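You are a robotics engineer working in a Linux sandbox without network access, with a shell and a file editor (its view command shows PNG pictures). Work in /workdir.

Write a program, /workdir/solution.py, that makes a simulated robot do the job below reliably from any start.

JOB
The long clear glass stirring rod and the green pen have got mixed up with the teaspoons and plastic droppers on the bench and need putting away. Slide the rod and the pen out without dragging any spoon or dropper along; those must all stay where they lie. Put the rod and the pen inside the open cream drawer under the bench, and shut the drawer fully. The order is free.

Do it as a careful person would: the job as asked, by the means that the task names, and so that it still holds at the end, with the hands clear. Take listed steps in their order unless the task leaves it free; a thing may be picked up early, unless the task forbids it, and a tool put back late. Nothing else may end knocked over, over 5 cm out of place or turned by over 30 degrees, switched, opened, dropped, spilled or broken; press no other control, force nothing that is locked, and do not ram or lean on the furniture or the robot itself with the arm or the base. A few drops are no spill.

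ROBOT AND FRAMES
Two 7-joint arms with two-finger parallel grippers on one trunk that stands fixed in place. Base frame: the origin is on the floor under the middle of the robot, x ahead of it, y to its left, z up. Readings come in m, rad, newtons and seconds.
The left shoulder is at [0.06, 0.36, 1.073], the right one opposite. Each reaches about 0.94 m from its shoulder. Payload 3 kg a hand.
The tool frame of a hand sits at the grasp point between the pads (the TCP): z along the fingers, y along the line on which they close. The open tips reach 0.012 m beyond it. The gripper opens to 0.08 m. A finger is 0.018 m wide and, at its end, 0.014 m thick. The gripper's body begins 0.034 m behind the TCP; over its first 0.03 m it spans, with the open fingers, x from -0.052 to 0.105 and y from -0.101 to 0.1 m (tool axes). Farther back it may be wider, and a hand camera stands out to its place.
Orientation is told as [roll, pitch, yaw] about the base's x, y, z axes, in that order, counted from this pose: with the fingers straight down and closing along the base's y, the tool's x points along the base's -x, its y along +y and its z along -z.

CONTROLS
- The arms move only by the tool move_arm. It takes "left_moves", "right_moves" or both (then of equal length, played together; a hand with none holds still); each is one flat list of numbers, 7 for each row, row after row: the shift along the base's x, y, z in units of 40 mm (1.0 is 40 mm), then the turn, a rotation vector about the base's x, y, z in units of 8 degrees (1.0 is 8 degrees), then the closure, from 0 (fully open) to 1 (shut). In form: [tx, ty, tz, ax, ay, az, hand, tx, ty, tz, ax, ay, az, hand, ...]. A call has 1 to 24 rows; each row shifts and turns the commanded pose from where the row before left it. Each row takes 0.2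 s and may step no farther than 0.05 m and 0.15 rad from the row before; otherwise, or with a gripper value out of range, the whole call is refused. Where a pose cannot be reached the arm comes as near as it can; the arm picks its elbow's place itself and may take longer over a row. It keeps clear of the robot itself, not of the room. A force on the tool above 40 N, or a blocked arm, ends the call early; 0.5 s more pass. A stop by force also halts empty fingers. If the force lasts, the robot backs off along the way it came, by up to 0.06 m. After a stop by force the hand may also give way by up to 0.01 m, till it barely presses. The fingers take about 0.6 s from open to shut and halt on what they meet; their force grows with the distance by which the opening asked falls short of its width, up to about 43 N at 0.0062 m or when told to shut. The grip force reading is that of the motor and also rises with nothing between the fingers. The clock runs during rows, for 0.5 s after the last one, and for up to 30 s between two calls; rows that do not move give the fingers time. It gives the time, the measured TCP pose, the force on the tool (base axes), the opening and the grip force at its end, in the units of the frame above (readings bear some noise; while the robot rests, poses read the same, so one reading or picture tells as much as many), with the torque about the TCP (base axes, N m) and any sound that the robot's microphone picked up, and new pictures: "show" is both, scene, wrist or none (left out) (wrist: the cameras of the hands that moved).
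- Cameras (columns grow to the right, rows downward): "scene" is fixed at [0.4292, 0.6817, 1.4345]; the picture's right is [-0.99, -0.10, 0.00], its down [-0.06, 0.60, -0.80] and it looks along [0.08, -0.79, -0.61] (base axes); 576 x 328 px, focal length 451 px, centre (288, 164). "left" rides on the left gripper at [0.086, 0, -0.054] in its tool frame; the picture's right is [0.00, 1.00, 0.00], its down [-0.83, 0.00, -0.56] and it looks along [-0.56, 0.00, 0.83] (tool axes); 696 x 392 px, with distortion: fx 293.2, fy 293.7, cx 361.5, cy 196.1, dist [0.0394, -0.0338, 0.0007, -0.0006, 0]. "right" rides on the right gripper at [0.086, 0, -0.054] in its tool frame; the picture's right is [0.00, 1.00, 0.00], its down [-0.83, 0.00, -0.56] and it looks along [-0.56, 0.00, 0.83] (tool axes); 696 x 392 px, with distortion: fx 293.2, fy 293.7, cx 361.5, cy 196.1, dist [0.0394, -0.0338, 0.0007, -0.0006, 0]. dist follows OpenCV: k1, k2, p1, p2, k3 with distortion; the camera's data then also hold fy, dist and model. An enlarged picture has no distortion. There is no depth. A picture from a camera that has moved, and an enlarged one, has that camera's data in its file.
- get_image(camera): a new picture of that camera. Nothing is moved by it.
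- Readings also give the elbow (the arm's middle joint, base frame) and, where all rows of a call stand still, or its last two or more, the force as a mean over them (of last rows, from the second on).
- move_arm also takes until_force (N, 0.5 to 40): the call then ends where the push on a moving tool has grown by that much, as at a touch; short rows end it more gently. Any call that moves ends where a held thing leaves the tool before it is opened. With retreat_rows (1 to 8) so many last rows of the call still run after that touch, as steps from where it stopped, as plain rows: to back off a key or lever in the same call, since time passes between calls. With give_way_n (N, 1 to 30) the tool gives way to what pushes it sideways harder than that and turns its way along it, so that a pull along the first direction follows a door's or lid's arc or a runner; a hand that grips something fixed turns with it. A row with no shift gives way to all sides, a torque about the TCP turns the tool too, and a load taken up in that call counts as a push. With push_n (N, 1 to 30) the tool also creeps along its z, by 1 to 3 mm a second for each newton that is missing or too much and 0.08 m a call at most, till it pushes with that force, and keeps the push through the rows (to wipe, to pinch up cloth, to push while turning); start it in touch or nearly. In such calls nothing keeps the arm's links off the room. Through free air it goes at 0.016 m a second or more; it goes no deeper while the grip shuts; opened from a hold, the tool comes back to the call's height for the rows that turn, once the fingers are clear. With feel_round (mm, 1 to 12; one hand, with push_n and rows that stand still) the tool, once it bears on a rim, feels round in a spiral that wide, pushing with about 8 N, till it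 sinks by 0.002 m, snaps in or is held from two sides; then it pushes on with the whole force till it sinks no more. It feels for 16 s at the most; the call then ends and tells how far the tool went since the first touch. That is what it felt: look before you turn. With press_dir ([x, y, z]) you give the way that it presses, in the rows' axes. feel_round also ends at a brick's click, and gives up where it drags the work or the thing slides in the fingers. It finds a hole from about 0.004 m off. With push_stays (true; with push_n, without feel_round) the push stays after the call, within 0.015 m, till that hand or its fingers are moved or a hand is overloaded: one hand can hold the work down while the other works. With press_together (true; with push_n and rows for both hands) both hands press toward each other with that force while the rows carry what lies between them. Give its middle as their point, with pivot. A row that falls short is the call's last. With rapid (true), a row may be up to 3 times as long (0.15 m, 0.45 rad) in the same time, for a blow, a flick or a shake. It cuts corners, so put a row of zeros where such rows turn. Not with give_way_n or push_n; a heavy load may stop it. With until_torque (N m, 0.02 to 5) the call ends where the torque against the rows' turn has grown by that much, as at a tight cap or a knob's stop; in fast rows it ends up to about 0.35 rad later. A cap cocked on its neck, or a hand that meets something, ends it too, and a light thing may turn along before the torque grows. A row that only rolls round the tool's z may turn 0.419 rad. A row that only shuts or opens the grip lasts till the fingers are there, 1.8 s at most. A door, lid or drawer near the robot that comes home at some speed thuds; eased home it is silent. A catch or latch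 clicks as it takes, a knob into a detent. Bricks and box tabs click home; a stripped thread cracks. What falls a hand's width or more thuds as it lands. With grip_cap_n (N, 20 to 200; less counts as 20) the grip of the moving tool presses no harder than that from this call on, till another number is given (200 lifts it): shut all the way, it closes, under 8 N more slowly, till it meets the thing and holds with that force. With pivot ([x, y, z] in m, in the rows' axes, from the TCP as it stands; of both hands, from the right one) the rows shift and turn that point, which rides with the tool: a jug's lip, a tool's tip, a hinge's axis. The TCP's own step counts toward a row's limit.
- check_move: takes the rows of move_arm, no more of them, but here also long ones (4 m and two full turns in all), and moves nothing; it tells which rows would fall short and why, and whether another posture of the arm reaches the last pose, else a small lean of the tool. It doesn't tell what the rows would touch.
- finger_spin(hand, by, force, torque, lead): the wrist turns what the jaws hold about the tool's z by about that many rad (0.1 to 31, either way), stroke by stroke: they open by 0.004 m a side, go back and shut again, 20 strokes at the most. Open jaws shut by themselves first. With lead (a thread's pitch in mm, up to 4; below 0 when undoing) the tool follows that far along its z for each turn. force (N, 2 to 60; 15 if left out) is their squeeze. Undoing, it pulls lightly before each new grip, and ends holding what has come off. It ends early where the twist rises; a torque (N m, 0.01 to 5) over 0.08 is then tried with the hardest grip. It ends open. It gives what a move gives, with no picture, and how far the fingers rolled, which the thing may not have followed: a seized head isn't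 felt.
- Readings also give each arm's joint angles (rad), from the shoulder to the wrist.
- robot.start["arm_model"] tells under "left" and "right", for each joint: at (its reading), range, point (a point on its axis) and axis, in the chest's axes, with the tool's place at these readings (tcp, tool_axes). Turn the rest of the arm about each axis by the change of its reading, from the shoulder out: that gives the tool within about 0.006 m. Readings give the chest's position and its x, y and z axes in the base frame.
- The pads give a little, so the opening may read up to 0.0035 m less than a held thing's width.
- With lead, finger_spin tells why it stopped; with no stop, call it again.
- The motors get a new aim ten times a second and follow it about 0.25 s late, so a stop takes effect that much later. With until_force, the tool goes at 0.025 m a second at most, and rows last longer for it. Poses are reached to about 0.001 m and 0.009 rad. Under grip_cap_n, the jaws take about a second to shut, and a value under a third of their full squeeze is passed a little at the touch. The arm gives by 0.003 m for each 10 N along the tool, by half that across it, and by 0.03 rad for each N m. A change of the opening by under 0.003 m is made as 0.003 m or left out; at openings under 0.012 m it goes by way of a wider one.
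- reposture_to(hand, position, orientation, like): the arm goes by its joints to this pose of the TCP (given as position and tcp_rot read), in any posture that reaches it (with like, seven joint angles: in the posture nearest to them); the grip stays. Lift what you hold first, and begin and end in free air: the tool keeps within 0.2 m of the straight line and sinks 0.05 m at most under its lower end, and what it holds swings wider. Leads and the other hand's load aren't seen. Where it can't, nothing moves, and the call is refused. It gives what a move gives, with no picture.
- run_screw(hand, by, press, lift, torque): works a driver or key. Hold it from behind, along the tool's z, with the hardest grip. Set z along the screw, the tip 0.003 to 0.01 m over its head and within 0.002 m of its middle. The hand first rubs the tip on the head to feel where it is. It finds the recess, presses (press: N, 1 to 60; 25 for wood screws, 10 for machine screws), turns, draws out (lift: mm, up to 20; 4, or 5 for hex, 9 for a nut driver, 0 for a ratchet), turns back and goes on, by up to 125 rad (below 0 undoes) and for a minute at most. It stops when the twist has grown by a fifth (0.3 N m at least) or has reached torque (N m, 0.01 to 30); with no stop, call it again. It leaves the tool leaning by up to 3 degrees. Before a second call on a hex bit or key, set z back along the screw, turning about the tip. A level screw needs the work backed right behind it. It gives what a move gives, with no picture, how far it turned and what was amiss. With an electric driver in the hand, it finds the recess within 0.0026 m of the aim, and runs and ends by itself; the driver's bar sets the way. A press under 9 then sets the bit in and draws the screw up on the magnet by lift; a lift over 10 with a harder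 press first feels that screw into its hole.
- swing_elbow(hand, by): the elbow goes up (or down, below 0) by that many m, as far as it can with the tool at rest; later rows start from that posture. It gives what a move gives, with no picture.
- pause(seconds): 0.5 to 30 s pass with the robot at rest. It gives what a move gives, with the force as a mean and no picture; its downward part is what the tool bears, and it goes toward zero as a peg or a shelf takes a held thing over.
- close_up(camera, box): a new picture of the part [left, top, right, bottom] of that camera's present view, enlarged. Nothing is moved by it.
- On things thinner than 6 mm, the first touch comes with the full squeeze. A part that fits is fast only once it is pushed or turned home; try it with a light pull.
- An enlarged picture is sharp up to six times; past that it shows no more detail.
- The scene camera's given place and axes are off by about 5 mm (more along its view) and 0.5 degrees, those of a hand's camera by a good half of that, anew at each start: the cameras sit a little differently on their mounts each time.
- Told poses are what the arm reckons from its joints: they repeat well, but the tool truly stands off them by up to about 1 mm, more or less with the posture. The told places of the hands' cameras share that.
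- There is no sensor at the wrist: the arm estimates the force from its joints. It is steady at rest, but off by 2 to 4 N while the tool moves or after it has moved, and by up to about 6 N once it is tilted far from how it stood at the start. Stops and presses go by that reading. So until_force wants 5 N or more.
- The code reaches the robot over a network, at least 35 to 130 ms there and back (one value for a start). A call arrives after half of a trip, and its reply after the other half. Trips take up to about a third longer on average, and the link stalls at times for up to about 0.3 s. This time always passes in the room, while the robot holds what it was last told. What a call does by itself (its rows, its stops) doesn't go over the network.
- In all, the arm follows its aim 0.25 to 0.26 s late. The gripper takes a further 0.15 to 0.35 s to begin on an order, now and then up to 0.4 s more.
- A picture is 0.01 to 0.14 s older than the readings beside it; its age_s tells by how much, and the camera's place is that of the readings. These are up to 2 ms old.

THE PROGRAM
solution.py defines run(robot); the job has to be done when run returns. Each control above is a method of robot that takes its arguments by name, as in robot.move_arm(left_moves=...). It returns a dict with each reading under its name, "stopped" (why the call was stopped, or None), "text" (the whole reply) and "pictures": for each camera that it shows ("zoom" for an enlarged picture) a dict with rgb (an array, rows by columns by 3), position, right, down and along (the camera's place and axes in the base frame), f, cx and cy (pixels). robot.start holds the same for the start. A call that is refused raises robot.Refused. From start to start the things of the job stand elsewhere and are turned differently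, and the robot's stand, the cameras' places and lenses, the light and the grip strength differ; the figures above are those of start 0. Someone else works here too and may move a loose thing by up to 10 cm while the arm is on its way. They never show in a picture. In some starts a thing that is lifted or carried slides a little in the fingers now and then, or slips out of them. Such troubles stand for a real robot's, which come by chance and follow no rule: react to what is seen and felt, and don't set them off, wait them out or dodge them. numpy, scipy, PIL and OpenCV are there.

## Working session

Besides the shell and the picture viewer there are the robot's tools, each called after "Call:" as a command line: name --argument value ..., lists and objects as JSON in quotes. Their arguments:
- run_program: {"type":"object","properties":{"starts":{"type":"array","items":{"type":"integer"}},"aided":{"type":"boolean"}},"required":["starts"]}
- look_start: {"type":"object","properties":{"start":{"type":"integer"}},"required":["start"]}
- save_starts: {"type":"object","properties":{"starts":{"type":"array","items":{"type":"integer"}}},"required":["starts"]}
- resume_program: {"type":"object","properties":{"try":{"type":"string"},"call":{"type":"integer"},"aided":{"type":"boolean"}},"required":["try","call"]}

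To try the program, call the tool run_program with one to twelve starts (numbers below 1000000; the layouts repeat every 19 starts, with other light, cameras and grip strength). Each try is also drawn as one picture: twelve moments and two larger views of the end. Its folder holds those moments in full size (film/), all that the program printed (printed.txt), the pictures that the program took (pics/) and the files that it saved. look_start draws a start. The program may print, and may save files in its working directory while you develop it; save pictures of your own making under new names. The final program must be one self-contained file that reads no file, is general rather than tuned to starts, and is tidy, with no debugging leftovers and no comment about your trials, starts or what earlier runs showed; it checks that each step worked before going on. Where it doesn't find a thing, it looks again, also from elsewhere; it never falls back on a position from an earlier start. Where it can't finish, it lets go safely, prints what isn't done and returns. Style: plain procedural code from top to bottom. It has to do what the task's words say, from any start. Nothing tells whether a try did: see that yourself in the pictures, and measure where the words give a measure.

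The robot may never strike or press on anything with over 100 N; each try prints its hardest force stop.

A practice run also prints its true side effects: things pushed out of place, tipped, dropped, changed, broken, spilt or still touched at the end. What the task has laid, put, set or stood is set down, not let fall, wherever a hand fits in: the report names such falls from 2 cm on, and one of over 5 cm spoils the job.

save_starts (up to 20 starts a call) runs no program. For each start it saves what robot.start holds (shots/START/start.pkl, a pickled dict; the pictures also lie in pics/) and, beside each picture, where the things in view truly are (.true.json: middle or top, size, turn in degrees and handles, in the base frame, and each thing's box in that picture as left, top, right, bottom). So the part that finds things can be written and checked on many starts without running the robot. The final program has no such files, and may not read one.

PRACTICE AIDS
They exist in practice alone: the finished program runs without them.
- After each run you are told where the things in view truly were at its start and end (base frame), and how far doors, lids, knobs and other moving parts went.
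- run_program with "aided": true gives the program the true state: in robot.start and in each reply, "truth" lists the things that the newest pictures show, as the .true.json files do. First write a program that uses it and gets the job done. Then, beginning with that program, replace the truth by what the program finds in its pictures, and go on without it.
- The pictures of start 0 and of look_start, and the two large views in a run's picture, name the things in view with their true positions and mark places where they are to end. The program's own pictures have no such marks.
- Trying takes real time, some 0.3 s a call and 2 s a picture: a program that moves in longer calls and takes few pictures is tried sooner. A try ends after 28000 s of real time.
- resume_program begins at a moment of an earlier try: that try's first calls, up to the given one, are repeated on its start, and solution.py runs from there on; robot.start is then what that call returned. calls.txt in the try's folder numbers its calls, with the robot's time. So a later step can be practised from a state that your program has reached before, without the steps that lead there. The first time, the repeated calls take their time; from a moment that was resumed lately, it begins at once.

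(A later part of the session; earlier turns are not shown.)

View /workdir/dev/m0.png

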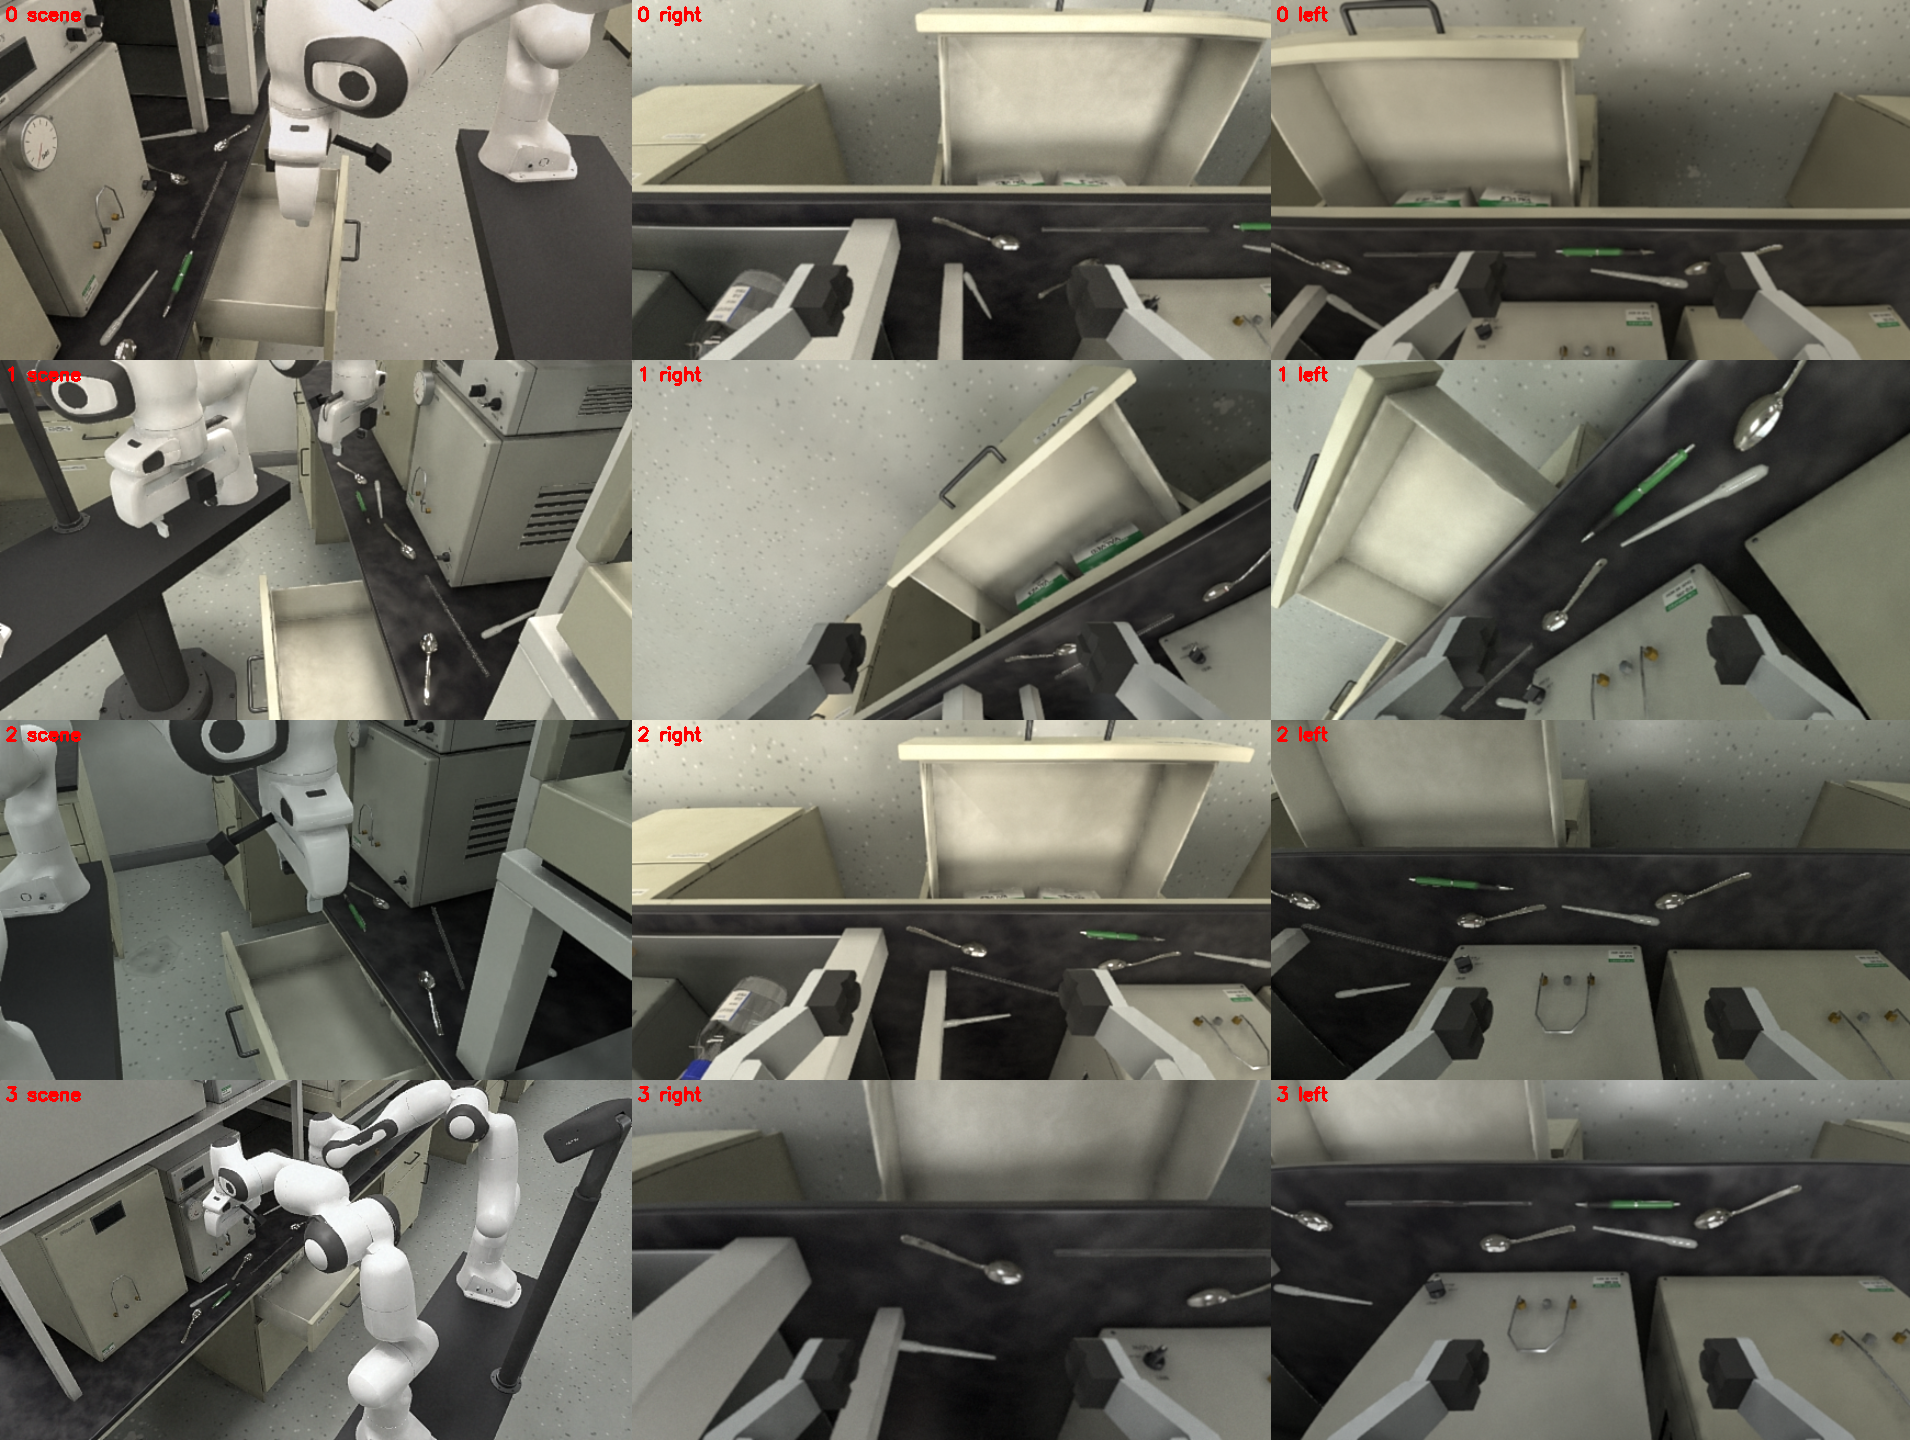

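View /workdir/dev/m1.png

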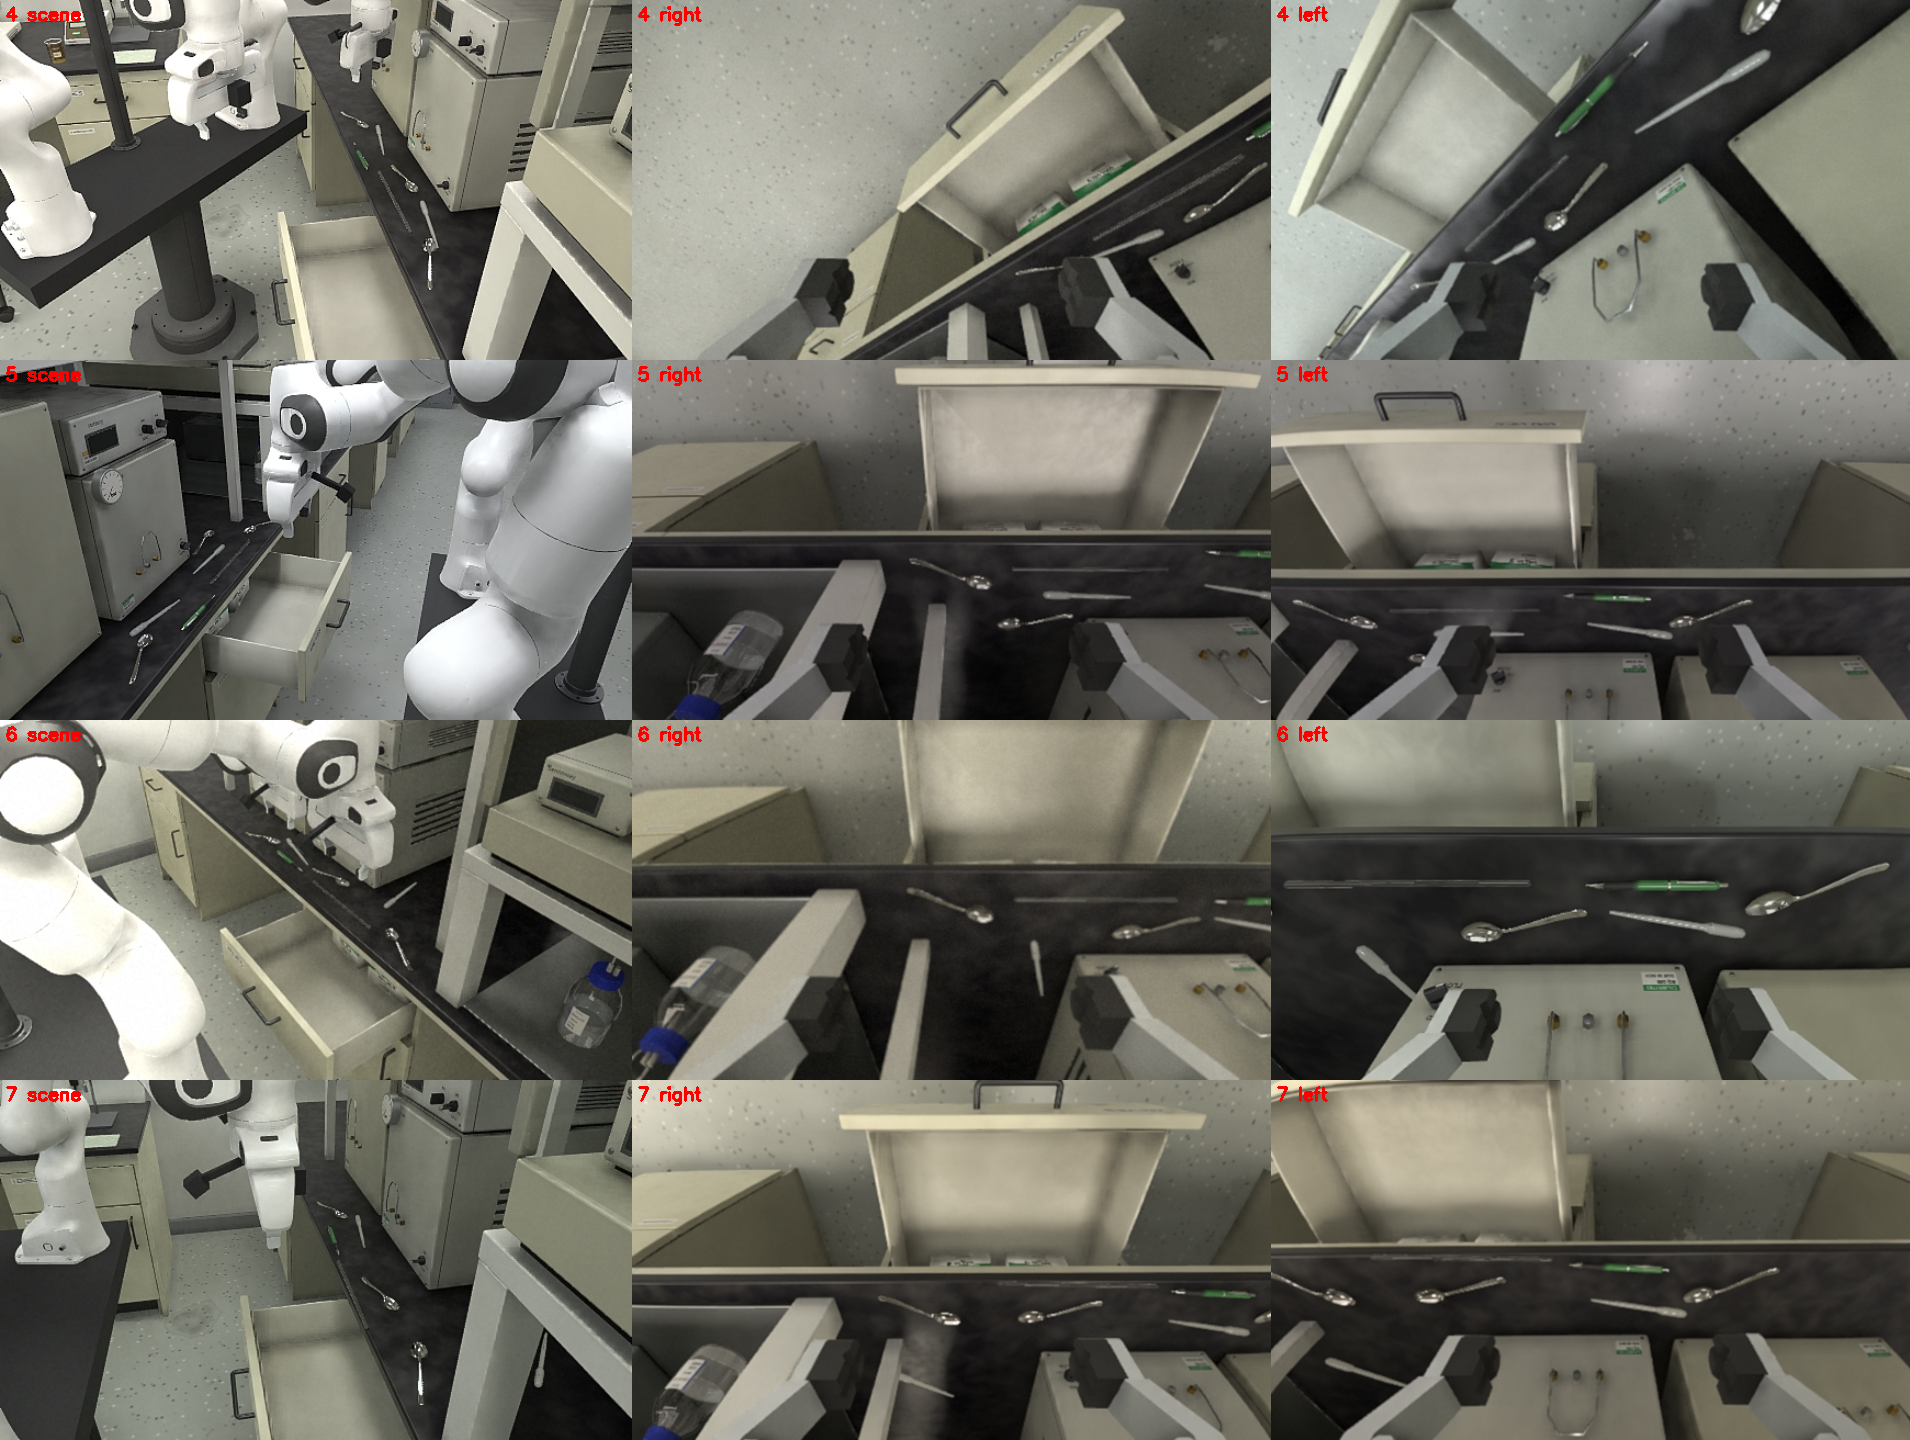

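View /workdir/dev/m3.png

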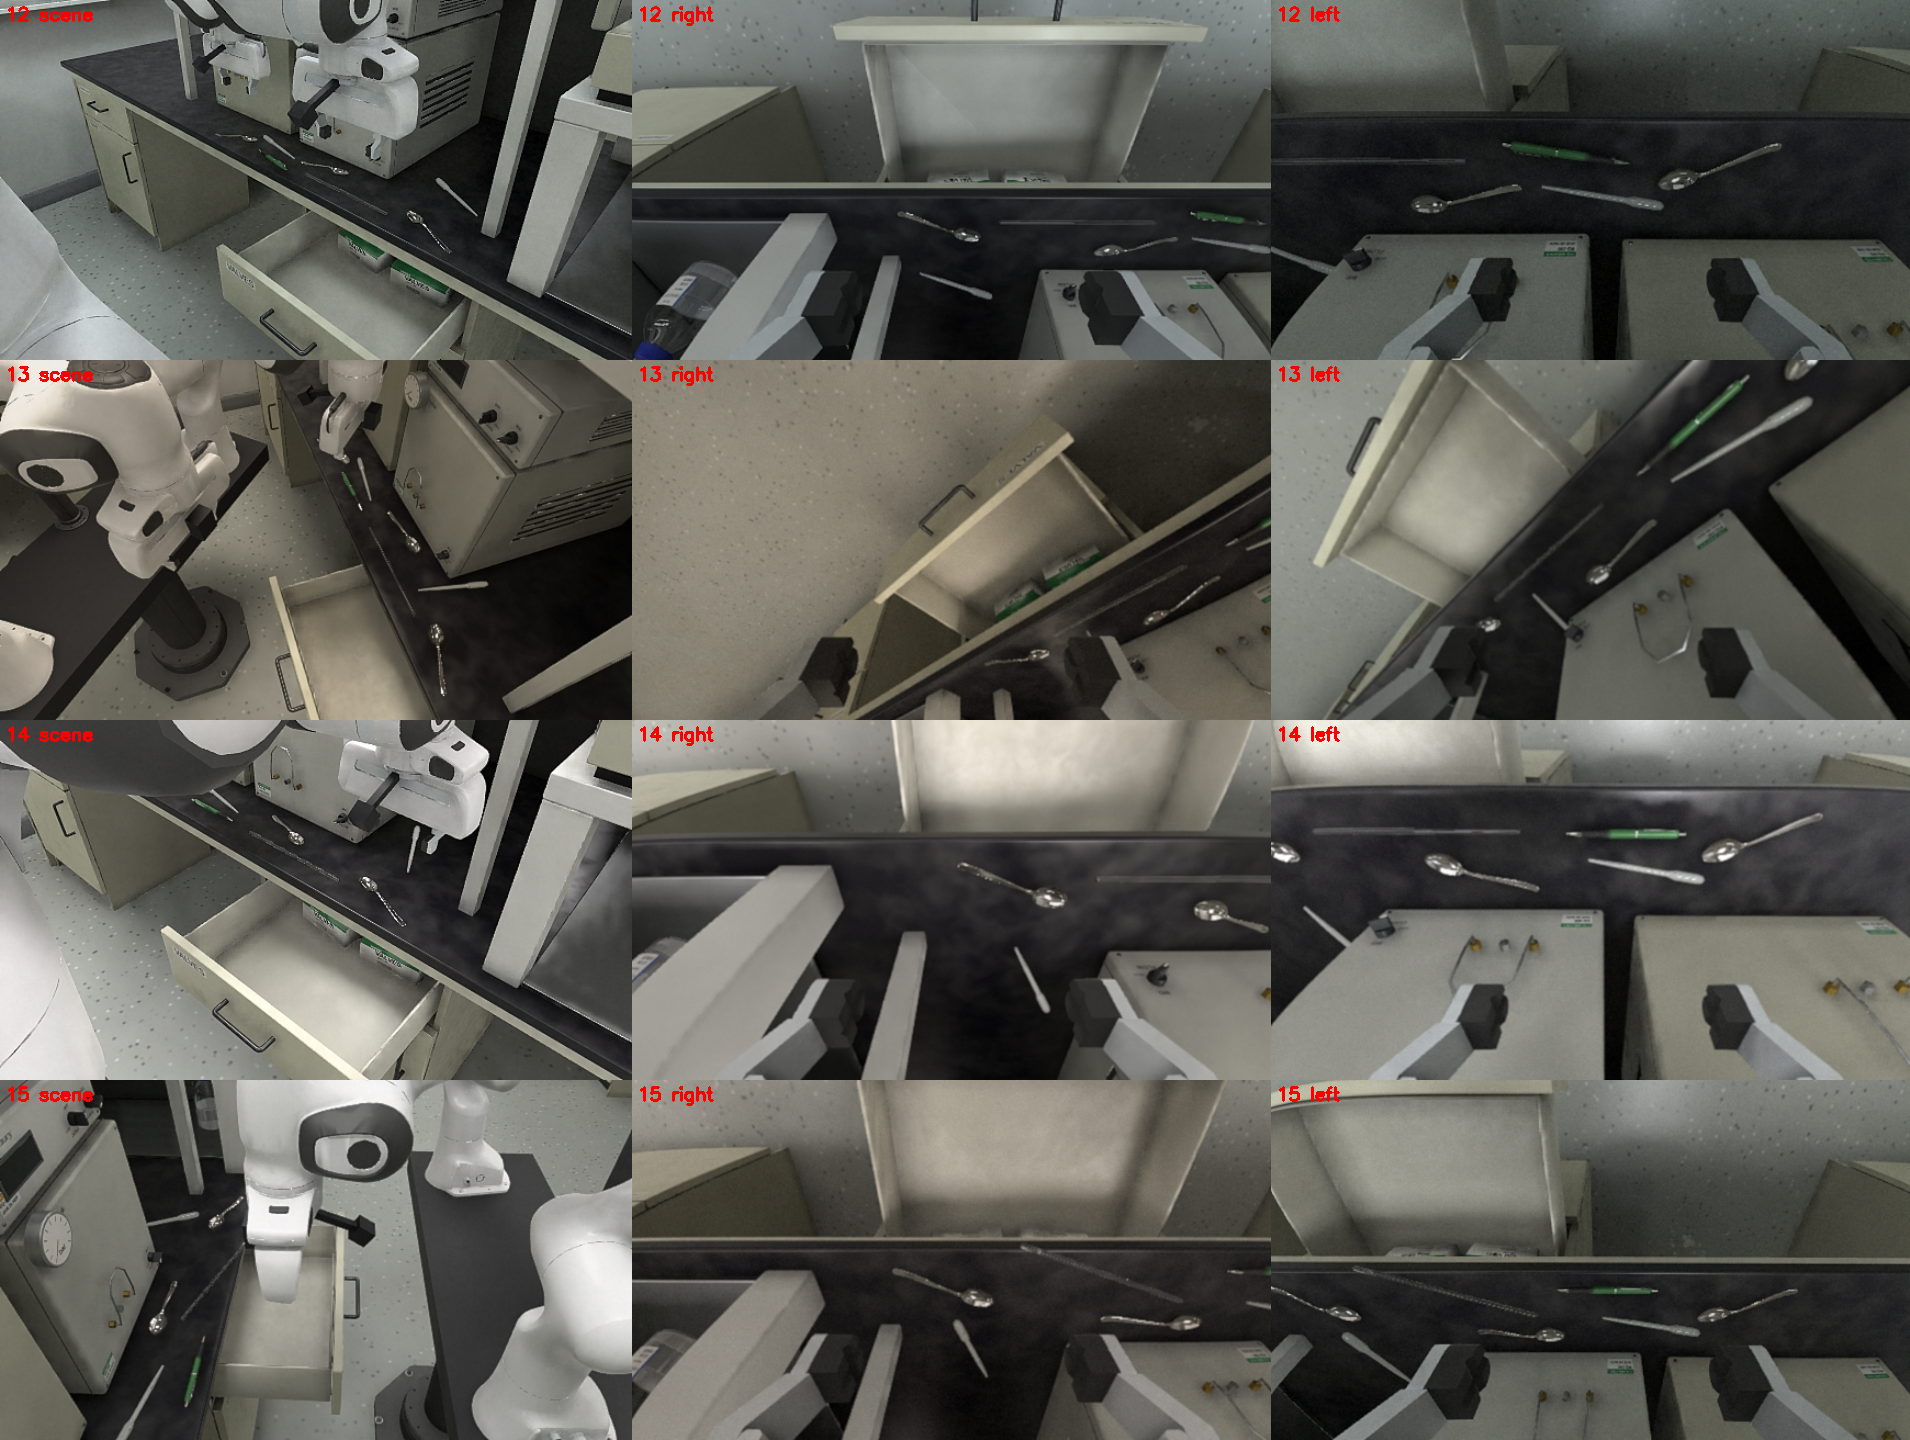

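View /workdir/dev/m4.png

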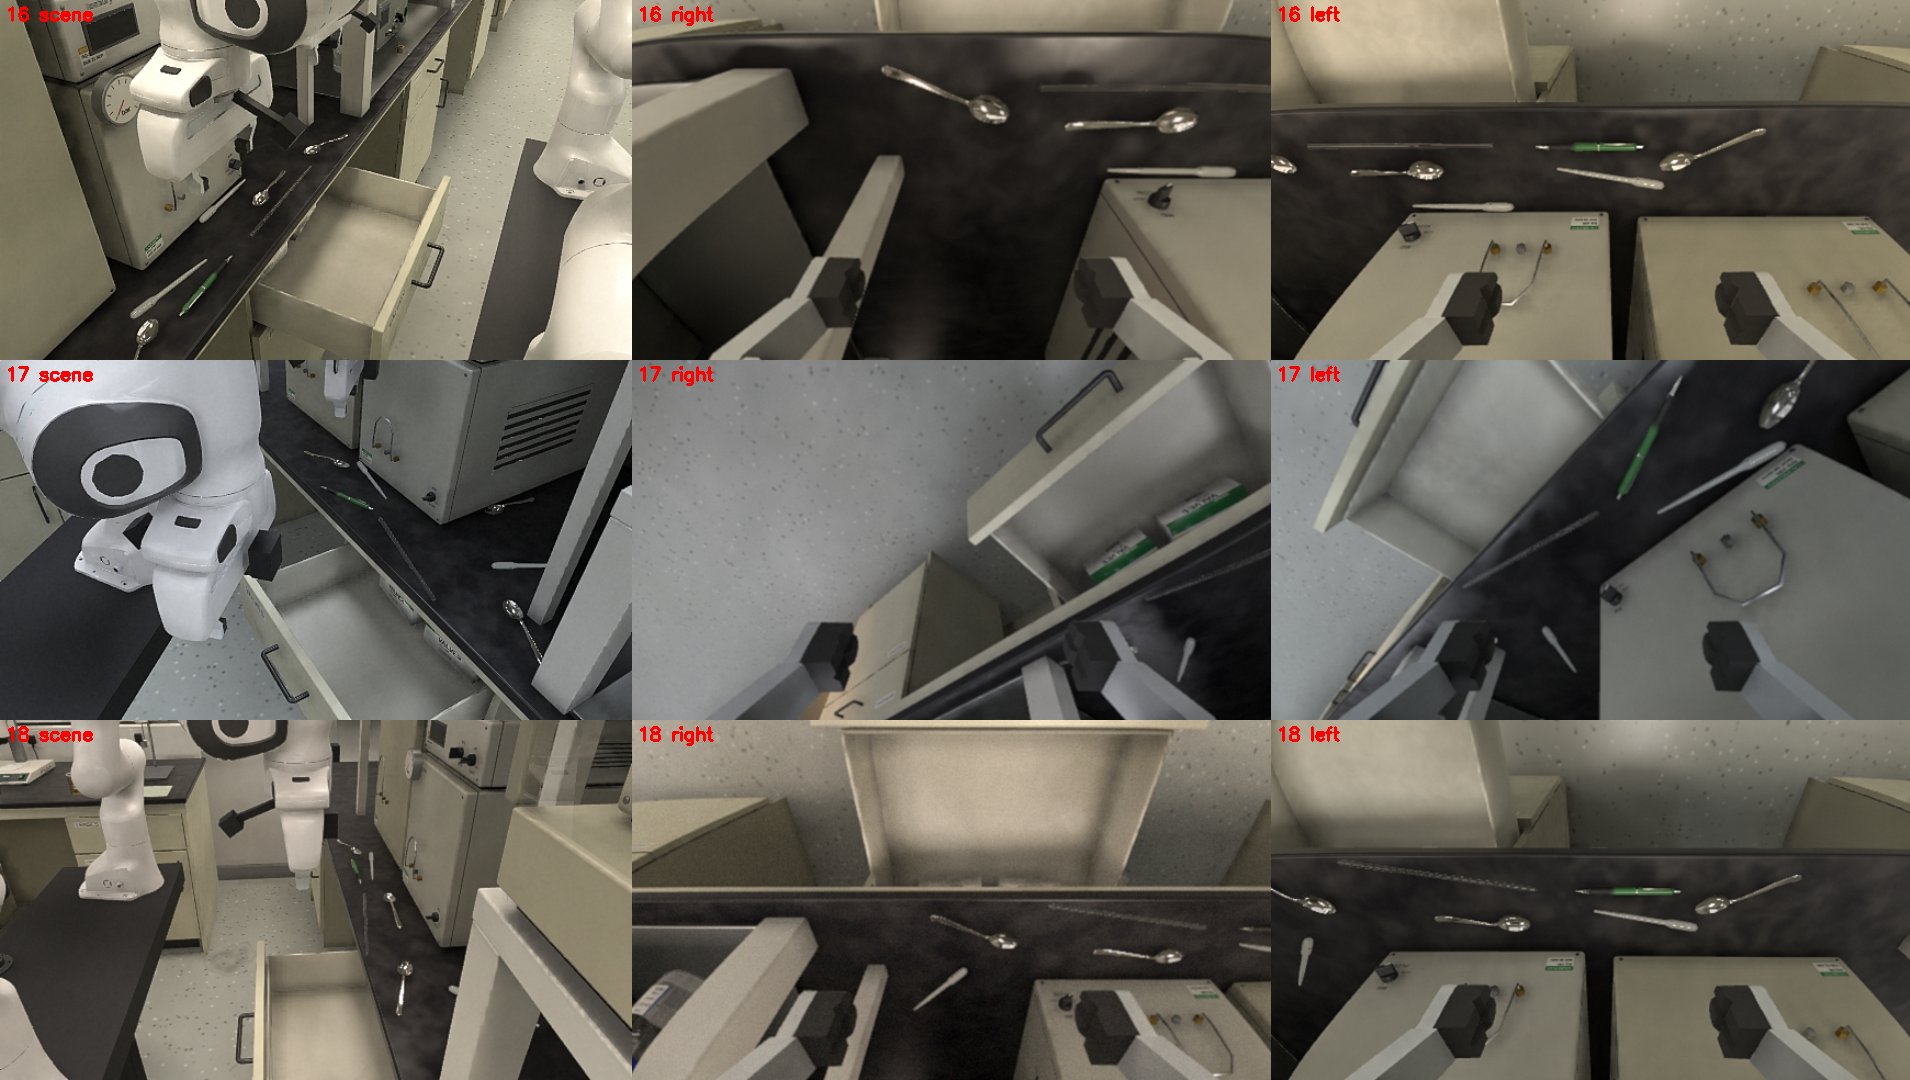

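```bash
cd /workdir; cat > dev/lib.py <<'E'
import json,pickle,cv2,numpy as np,glob,os
def load(s): return pickle.load(open(f'/workdir/shots/{s}/start.pkl','rb'))
def truth(s):
    th={}
    for c in ['scene','left','right']:
        for t in json.load(open(f'/workdir/shots/{s}/pics/000_{c}.true.json'))['things']:
            th[(t['name'],tuple(t['centre']))]=t
    return list(th.values())
def frame(s):
    "bench frame: origin under the (assumed) front edge at the drawer's middle"
    t=[t for t in truth(s) if 'drawer' in t['name']][0]
    u=-np.array(t['axis']);u/=np.linalg.norm(u)
    R=np.array([u,np.cross([0,0,1],u),[0,0,1]]).T
    o=np.array(t['centre'])+0.05*u;o[2]=0
    return R,o
def project(p,X):
    X=np.asarray(X,float)-np.asarray(p['position'])
    z=X@np.asarray(p['along']);zz=np.where(z>1e-3,z,1e-3)
    x=X@np.asarray(p['right'])/zz;y=X@np.asarray(p['down'])/zz
    ok=z>1e-3
    if 'dist' in p and p['dist'] is not None:
        k1,k2,p1,p2,k3=p['dist'];r2=x*x+y*y;ok=ok&(r2<2.3)
        g=1+k1*r2+k2*r2*r2+k3*r2**3
        x,y=x*g+2*p1*x*y+p2*(r2+2*x*x),y*g+p1*(r2+2*y*y)+2*p2*x*y
    return np.stack([p['cx']+p['f']*x,p['cy']+p.get('fy',p['f'])*y],-1),ok
def ray(p,px):
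    px=np.array(px,float).reshape(-1,1,2)
    K=np.array([[p['f'],0,p['cx']],[0,p.get('fy',p['f']),p['cy']],[0,0,1]])
    n=cv2.undistortPoints(px,K,np.array(p.get('dist',np.zeros(5)),float)).reshape(-1,2)
    d=n[:,:1]*np.array(p['right'])+n[:,1:]*np.array(p['down'])+np.array(p['along'])
    return d/np.linalg.norm(d,axis=1,keepdims=True)
def rect(p,R,o,z,ur,vr,res):
    U,V=np.meshgrid(np.arange(ur[1],ur[0],-res),np.arange(vr[1],vr[0],-res),indexing='ij')
    X=np.stack([U,V,np.full_like(U,z)],-1)@R.T+o
    px,ok=project(p,X);px[~ok]=-10
    return cv2.remap(p['rgb'],(px[...,0]-.5).astype('f4'),(px[...,1]-.5).astype('f4'),cv2.INTER_CUBIC)
def grid(im,ur,vr,res,step=.05):
    im=im.copy()
    for u in np.arange(np.ceil(ur[0]/step)*step,ur[1],step):
        y=int(round((ur[1]-u)/res));cv2.line(im,(0,y),(8,y),(255,255,0),1);cv2.putText(im,f'{u:.2f}',(10,y+4),0,.35,(255,255,0))
        for v in np.arange(np.ceil(vr[0]/step)*step,vr[1],step):
            x=int(round((vr[1]-v)/res));cv2.circle(im,(x,y),1,(255,0,0),-1)
    for v in np.arange(np.ceil(vr[0]/step)*step,vr[1],step):
        x=int(round((vr[1]-v)/res));cv2.putText(im,f'{v:.2f}',(x-12,10),0,.35,(255,255,0))
    return im
def save(n,im): cv2.imwrite(n,np.ascontiguousarray(im[:,:,::-1]))
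def loadpic(png):
    p=json.load(open(png[:-4]+'.json'));p['rgb']=cv2.imread(png)[:,:,::-1].copy()
    for k in ['position','right','down','along']: p[k]=np.array(p[k])
    return p
E
cat > dev/a1.py <<'E'
from lib import *
for s in range(19):
    R,o=frame(s);d=load(s)
    out=f'{s:2d} o=({o[0]:.2f},{o[1]:.2f}) yaw={np.degrees(np.arctan2(R[1,0],R[0,0])):.0f} '
    a=np.degrees(np.arctan2(R[1,0],R[0,0]))
    for n in ['stirring rod','pen']:
        t=[t for t in truth(s) if t['name']==n][0]
        c=(np.array(t['centre'])-o)@R
        out+=f' {n[-3:]} u={c[0]:.3f} v={c[1]:.3f} a={(t["yaw"]-a)%180-90:.0f}'
    for h in ['left','right']:
        c=(np.array(d[h+'_position'])-o)@R
        out+=f' {h[0]}=({c[0]:.2f},{c[1]:.2f},{c[2]:.2f})'
    print(out)
ims=[]
ur=(-.3,.3);vr=(-.45,.6)
for s,c,z in [(14,'left',.8),(14,'right',.8),(7,'right',.73)]:
    R,o=frame(s);p=load(s)['pictures'][c]
    ur=(-.1,.3) if z==.8 else (-.3,.05)
    ims.append(grid(rect(p,R,o,z,ur,vr,.00085),ur,vr,.00085))
save('r.png',np.vstack(ims))
E
cd dev; python3 a1.py
```

```text
 0 o=(0.66,-0.12) yaw=-0  rod u=0.060 v=0.052 a=0 pen u=0.052 v=0.278 a=0 l=(-0.17,0.28,1.01) r=(-0.14,-0.19,1.04)
 1 o=(0.66,0.13) yaw=45  rod u=0.147 v=-0.015 a=6 pen u=0.060 v=0.363 a=0 l=(0.02,0.36,0.99) r=(-0.30,0.06,1.05)
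 2 o=(0.61,-0.17) yaw=-0  rod u=0.176 v=-0.063 a=-20 pen u=0.057 v=0.101 a=-7 l=(-0.06,0.30,1.09) r=(-0.15,-0.16,1.08)
 3 o=(0.66,-0.12) yaw=-0  rod u=0.060 v=0.108 a=0 pen u=0.060 v=0.358 a=0 l=(0.00,0.32,1.09) r=(-0.01,-0.11,0.99)
 4 o=(0.73,-0.01) yaw=45  rod u=0.060 v=0.139 a=0 pen u=0.033 v=0.344 a=1 l=(0.04,0.35,1.05) r=(-0.31,0.05,1.09)
 5 o=(0.61,-0.22) yaw=-0  rod u=0.060 v=0.044 a=0 pen u=0.027 v=0.281 a=-3 l=(-0.20,0.27,1.06) r=(-0.13,-0.16,1.08)
 6 o=(0.56,-0.17) yaw=-0  rod u=0.060 v=0.070 a=0 pen u=0.060 v=0.320 a=0 l=(0.01,0.27,0.99) r=(-0.09,-0.13,1.09)
 7 o=(0.66,-0.17) yaw=-0  rod u=0.016 v=0.096 a=-2 pen u=0.031 v=0.314 a=-4 l=(-0.11,0.29,1.06) r=(-0.17,-0.08,1.07)
 8 o=(0.61,-0.17) yaw=-0  rod u=0.060 v=0.146 a=0 pen u=0.029 v=0.342 a=-5 l=(0.04,0.37,1.04) r=(-0.13,-0.15,1.09)
 9 o=(0.66,-0.17) yaw=-0  rod u=0.060 v=0.088 a=0 pen u=0.028 v=0.334 a=-1 l=(-0.14,0.34,1.01) r=(-0.17,-0.09,1.01)
10 o=(0.61,-0.12) yaw=-0  rod u=0.060 v=0.126 a=4 pen u=0.060 v=0.340 a=0 l=(-0.12,0.29,1.00) r=(-0.01,-0.12,1.05)
11 o=(0.61,-0.22) yaw=-0  rod u=0.060 v=0.175 a=0 pen u=0.060 v=0.425 a=0 l=(-0.06,0.40,1.03) r=(-0.14,-0.02,1.05)
12 o=(0.66,-0.17) yaw=-0  rod u=0.060 v=0.106 a=0 pen u=0.051 v=0.345 a=-10 l=(-0.00,0.39,1.01) r=(-0.16,-0.07,1.08)
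13 o=(0.73,0.06) yaw=45  rod u=0.060 v=0.133 a=0 pen u=0.060 v=0.383 a=0 l=(0.01,0.30,1.06) r=(-0.32,0.14,1.08)
14 o=(0.61,-0.12) yaw=-0  rod u=0.060 v=0.143 a=0 pen u=0.060 v=0.393 a=0 l=(0.04,0.37,1.06) r=(-0.01,-0.14,1.03)
15 o=(0.56,0.03) yaw=-0  rod u=0.047 v=0.088 a=-21 pen u=0.038 v=0.309 a=0 l=(-0.13,0.30,1.05) r=(-0.08,-0.10,1.02)
16 o=(0.51,-0.02) yaw=-0  rod u=0.060 v=0.090 a=0 pen u=0.060 v=0.340 a=0 l=(-0.02,0.36,1.07) r=(0.06,-0.11,1.04)
17 o=(0.55,0.38) yaw=45  rod u=0.054 v=0.029 a=-13 pen u=0.060 v=0.247 a=22 l=(0.03,0.21,1.06) r=(-0.34,-0.13,1.05)
18 o=(0.61,-0.17) yaw=-0  rod u=0.040 v=0.182 a=-10 pen u=0.060 v=0.428 a=0 l=(-0.05,0.39,1.06) r=(-0.12,-0.06,1.07)
```

View /workdir/dev/r.png

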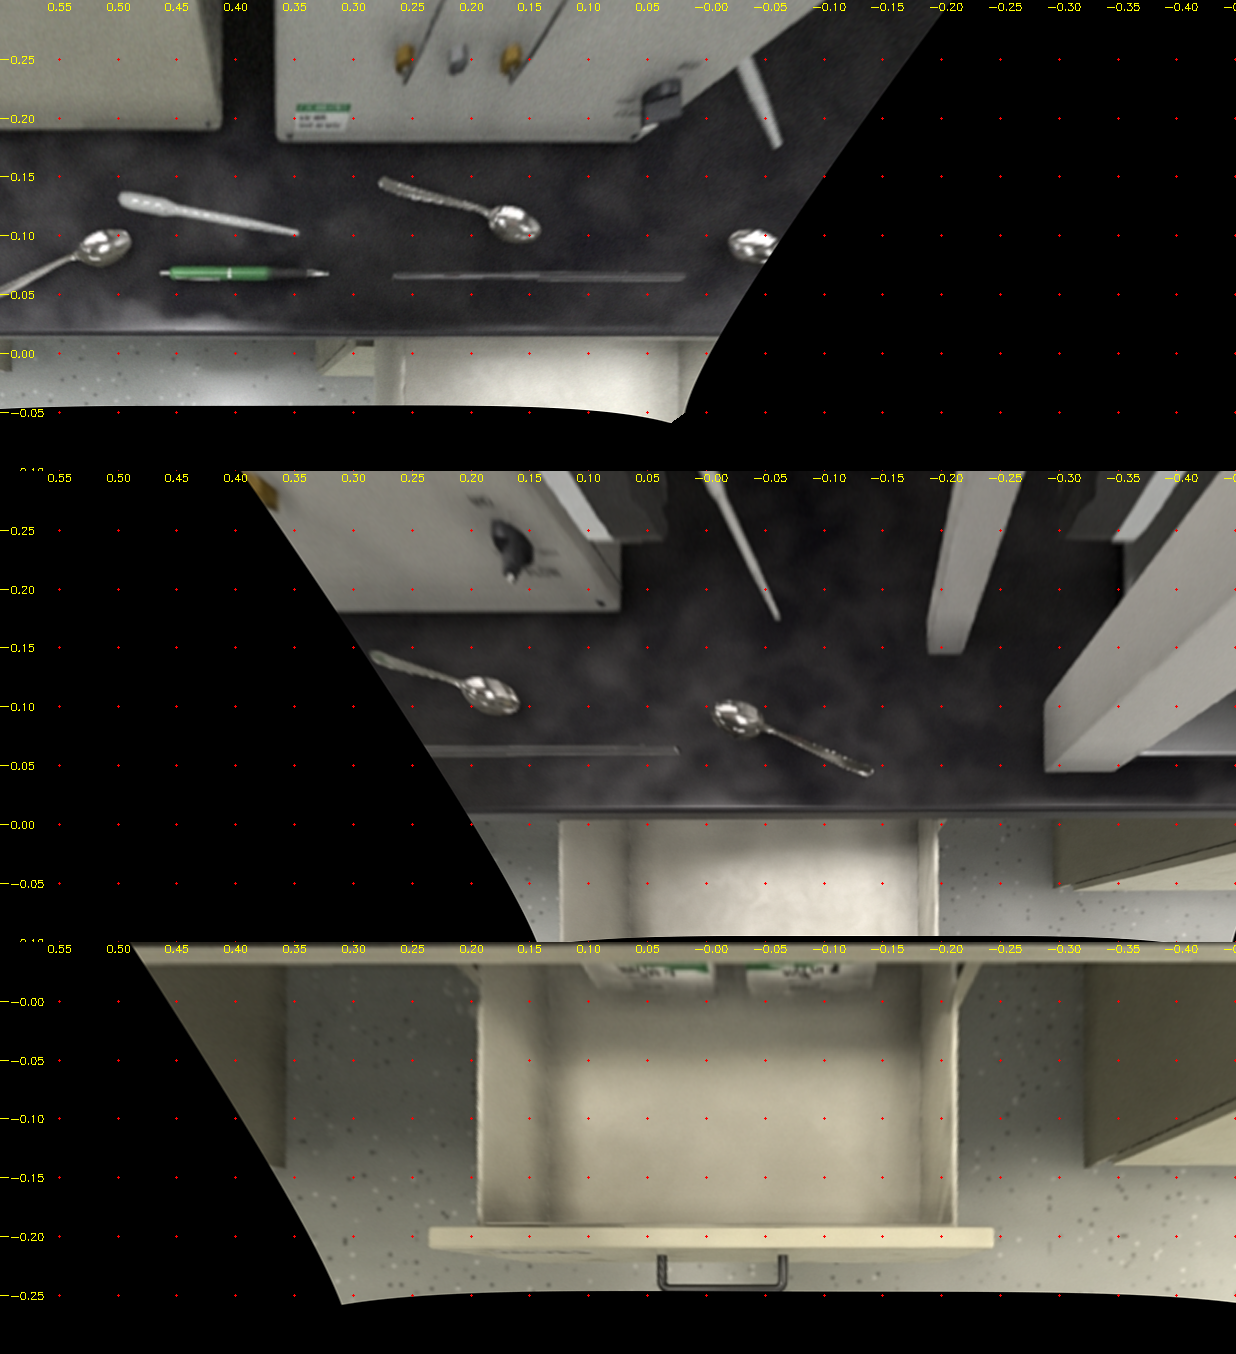

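```bash
cd /workdir/dev; cat > hough3.py <<'E'
from lib import *
import sys
views=[]
for s in range(19):
    R,o=frame(s);d=load(s)
    for c,p in d['pictures'].items():
        g=np.log(cv2.GaussianBlur(p['rgb'].astype('f4').mean(2),(0,0),1.0)+25)
        p['gx']=cv2.Sobel(g,cv2.CV_32F,1,0)/8;p['gy']=cv2.Sobel(g,cv2.CV_32F,0,1)/8
        views.append((R,o,p,c))
def acc(axis,span,ar,br,res=.002,cap=.04):
    oth=[i for i in range(3) if i!=axis]
    A,B=np.meshgrid(np.arange(*ar,res),np.arange(br[1],br[0],-res))
    tot=np.zeros(A.shape);cnt=np.zeros(A.shape)
    for R,o,p,c in views:
        s=np.zeros(A.shape);n=np.zeros(A.shape)
        for t in np.linspace(*span,7):
            X=np.zeros(A.shape+(3,));X[...,axis]=t;X[...,oth[0]]=A;X[...,oth[1]]=B
            px,ok=project(p,X@R.T+o);X[...,axis]+=.002
            p2,_=project(p,X@R.T+o);d=p2-px;d/=np.linalg.norm(d,axis=-1,keepdims=True)+1e-9
            h,w=p['gx'].shape
            ok&=(px[...,0]>1)&(px[...,0]<w-1)&(px[...,1]>1)&(px[...,1]<h-1)
            mx,my=(px[...,0]-.5).astype('f4'),(px[...,1]-.5).astype('f4')
            gx=cv2.remap(p['gx'],mx,my,1);gy=cv2.remap(p['gy'],mx,my,1)
            s+=ok*np.clip(-gx*d[...,1]+gy*d[...,0],-cap,cap);n+=ok
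        tot+=np.abs(s)/7;cnt+=n/7
    r=tot/(cnt+3)
    im=(np.clip(r/r.max(),0,1)**2*255).astype('u1')
    k=3;im=cv2.cvtColor(cv2.resize(im,None,fx=k,fy=k),cv2.COLOR_GRAY2RGB)
    mx=cv2.dilate(r,np.ones((7,7)));pk=np.argwhere((mx==r)&(r>.55*r.max()))
    pk=sorted(pk,key=lambda q:-r[tuple(q)])[:14]
    print('axis',axis,span,' '.join(f'({A[i,j]:.3f},{B[i,j]:.3f}|{r[i,j]/r.max():.2f})' for i,j in pk))
    return im
if __name__=='__main__':
    acc(1,(-.15,.15),(-.28,-.15),(.5,.78))   # drawer front
    acc(1,(-.04,.04),(-.28,-.22),(.6,.72))   # handle
    acc(1,(.3,.6),(-.03,.08),(.7,.83))       # bench edge
    acc(0,(-.18,-.03),(.15,.27),(.54,.76))   # drawer side
    acc(0,(-.18,-.03),(-.27,-.15),(.54,.76))
    acc(0,(-.213,-.2),(.2,.27),(.68,.76))
    acc(0,(-.213,-.2),(-.27,-.2),(.68,.76))
    acc(2,(.83,.95),(.1,.25),(0,.15))
    acc(2,(.83,.95),(.1,.25),(.3,.47))
    acc(2,(.83,.95),(0,.22),(-.4,-.15))
    acc(1,(.1,.33),(.1,.25),(.78,.86))
    acc(1,(.1,.33),(.1,.25),(1.05,1.3))
E
time python3 hough3.py
```

```text
axis 1 (-0.15, 0.15) (-0.192,0.688|1.00) (-0.192,0.724|0.95) (-0.192,0.716|0.95) (-0.210,0.724|0.95) (-0.196,0.744|0.93) (-0.212,0.744|0.86) (-0.208,0.684|0.75) (-0.184,0.634|0.72) (-0.186,0.568|0.66) (-0.178,0.618|0.63) (-0.176,0.632|0.63) (-0.180,0.550|0.63) (-0.174,0.610|0.62) (-0.196,0.528|0.60)
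axis 1 (-0.04, 0.04) (-0.242,0.656|1.00) (-0.246,0.666|0.99) (-0.238,0.622|0.78)
axis 1 (0.3, 0.6) (0.032,0.730|1.00) (0.026,0.742|0.99) (0.020,0.764|0.95) (0.054,0.702|0.86) (0.004,0.808|0.80) (0.000,0.820|0.68)
axis 0 (-0.18, -0.03) (0.222,0.692|1.00) (0.202,0.576|0.67) (0.214,0.558|0.66) (0.188,0.590|0.65)
axis 0 (-0.18, -0.03) (-0.222,0.696|1.00) (-0.220,0.580|0.58)
axis 0 (-0.213, -0.2) (0.244,0.722|1.00) (0.262,0.748|0.73) (0.250,0.760|0.67) (0.262,0.706|0.65)
axis 0 (-0.213, -0.2) (-0.246,0.722|1.00) (-0.252,0.684|0.55)
axis 2 (0.83, 0.95) (0.174,0.060|1.00) (0.186,0.064|0.78) (0.204,0.030|0.58) (0.178,0.088|0.57)
axis 2 (0.83, 0.95) (0.180,0.410|1.00) (0.176,0.366|0.94) (0.214,0.412|0.59) (0.224,0.370|0.59) (0.210,0.370|0.57)
axis 2 (0.83, 0.95) (0.166,-0.188|1.00) (0.138,-0.218|0.97) (0.038,-0.346|0.91) (0.134,-0.186|0.81) (0.104,-0.292|0.79) (0.124,-0.186|0.77) (0.194,-0.244|0.73) (0.092,-0.276|0.69) (0.038,-0.288|0.67) (0.188,-0.196|0.65) (0.064,-0.378|0.62) (0.072,-0.388|0.62) (0.156,-0.168|0.61) (0.110,-0.334|0.58)
axis 1 (0.1, 0.33) (0.172,0.806|1.00)
axis 1 (0.1, 0.33) (0.164,1.142|1.00) (0.188,1.140|0.93) (0.202,1.120|0.93) (0.196,1.132|0.90) (0.212,1.126|0.87) (0.222,1.102|0.86) (0.144,1.160|0.83) (0.190,1.242|0.79) (0.200,1.236|0.78) (0.234,1.094|0.77) (0.222,1.228|0.74) (0.212,1.236|0.73) (0.106,1.218|0.66) (0.226,1.238|0.63)
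real	0m11.353s
user	0m6.359s
sys	0m0.272s
```

```bash
cd /workdir/dev; python3 -c "
from lib import *
a=load(3)['pictures']['scene']['rgb'];b=load(5)['pictures']['scene']['rgb']
save('r.png',np.vstack([cv2.resize(x,None,fx=2.2,fy=2.2,interpolation=cv2.INTER_CUBIC) for x in (a,b)]))"
```

```text
(no output)
```

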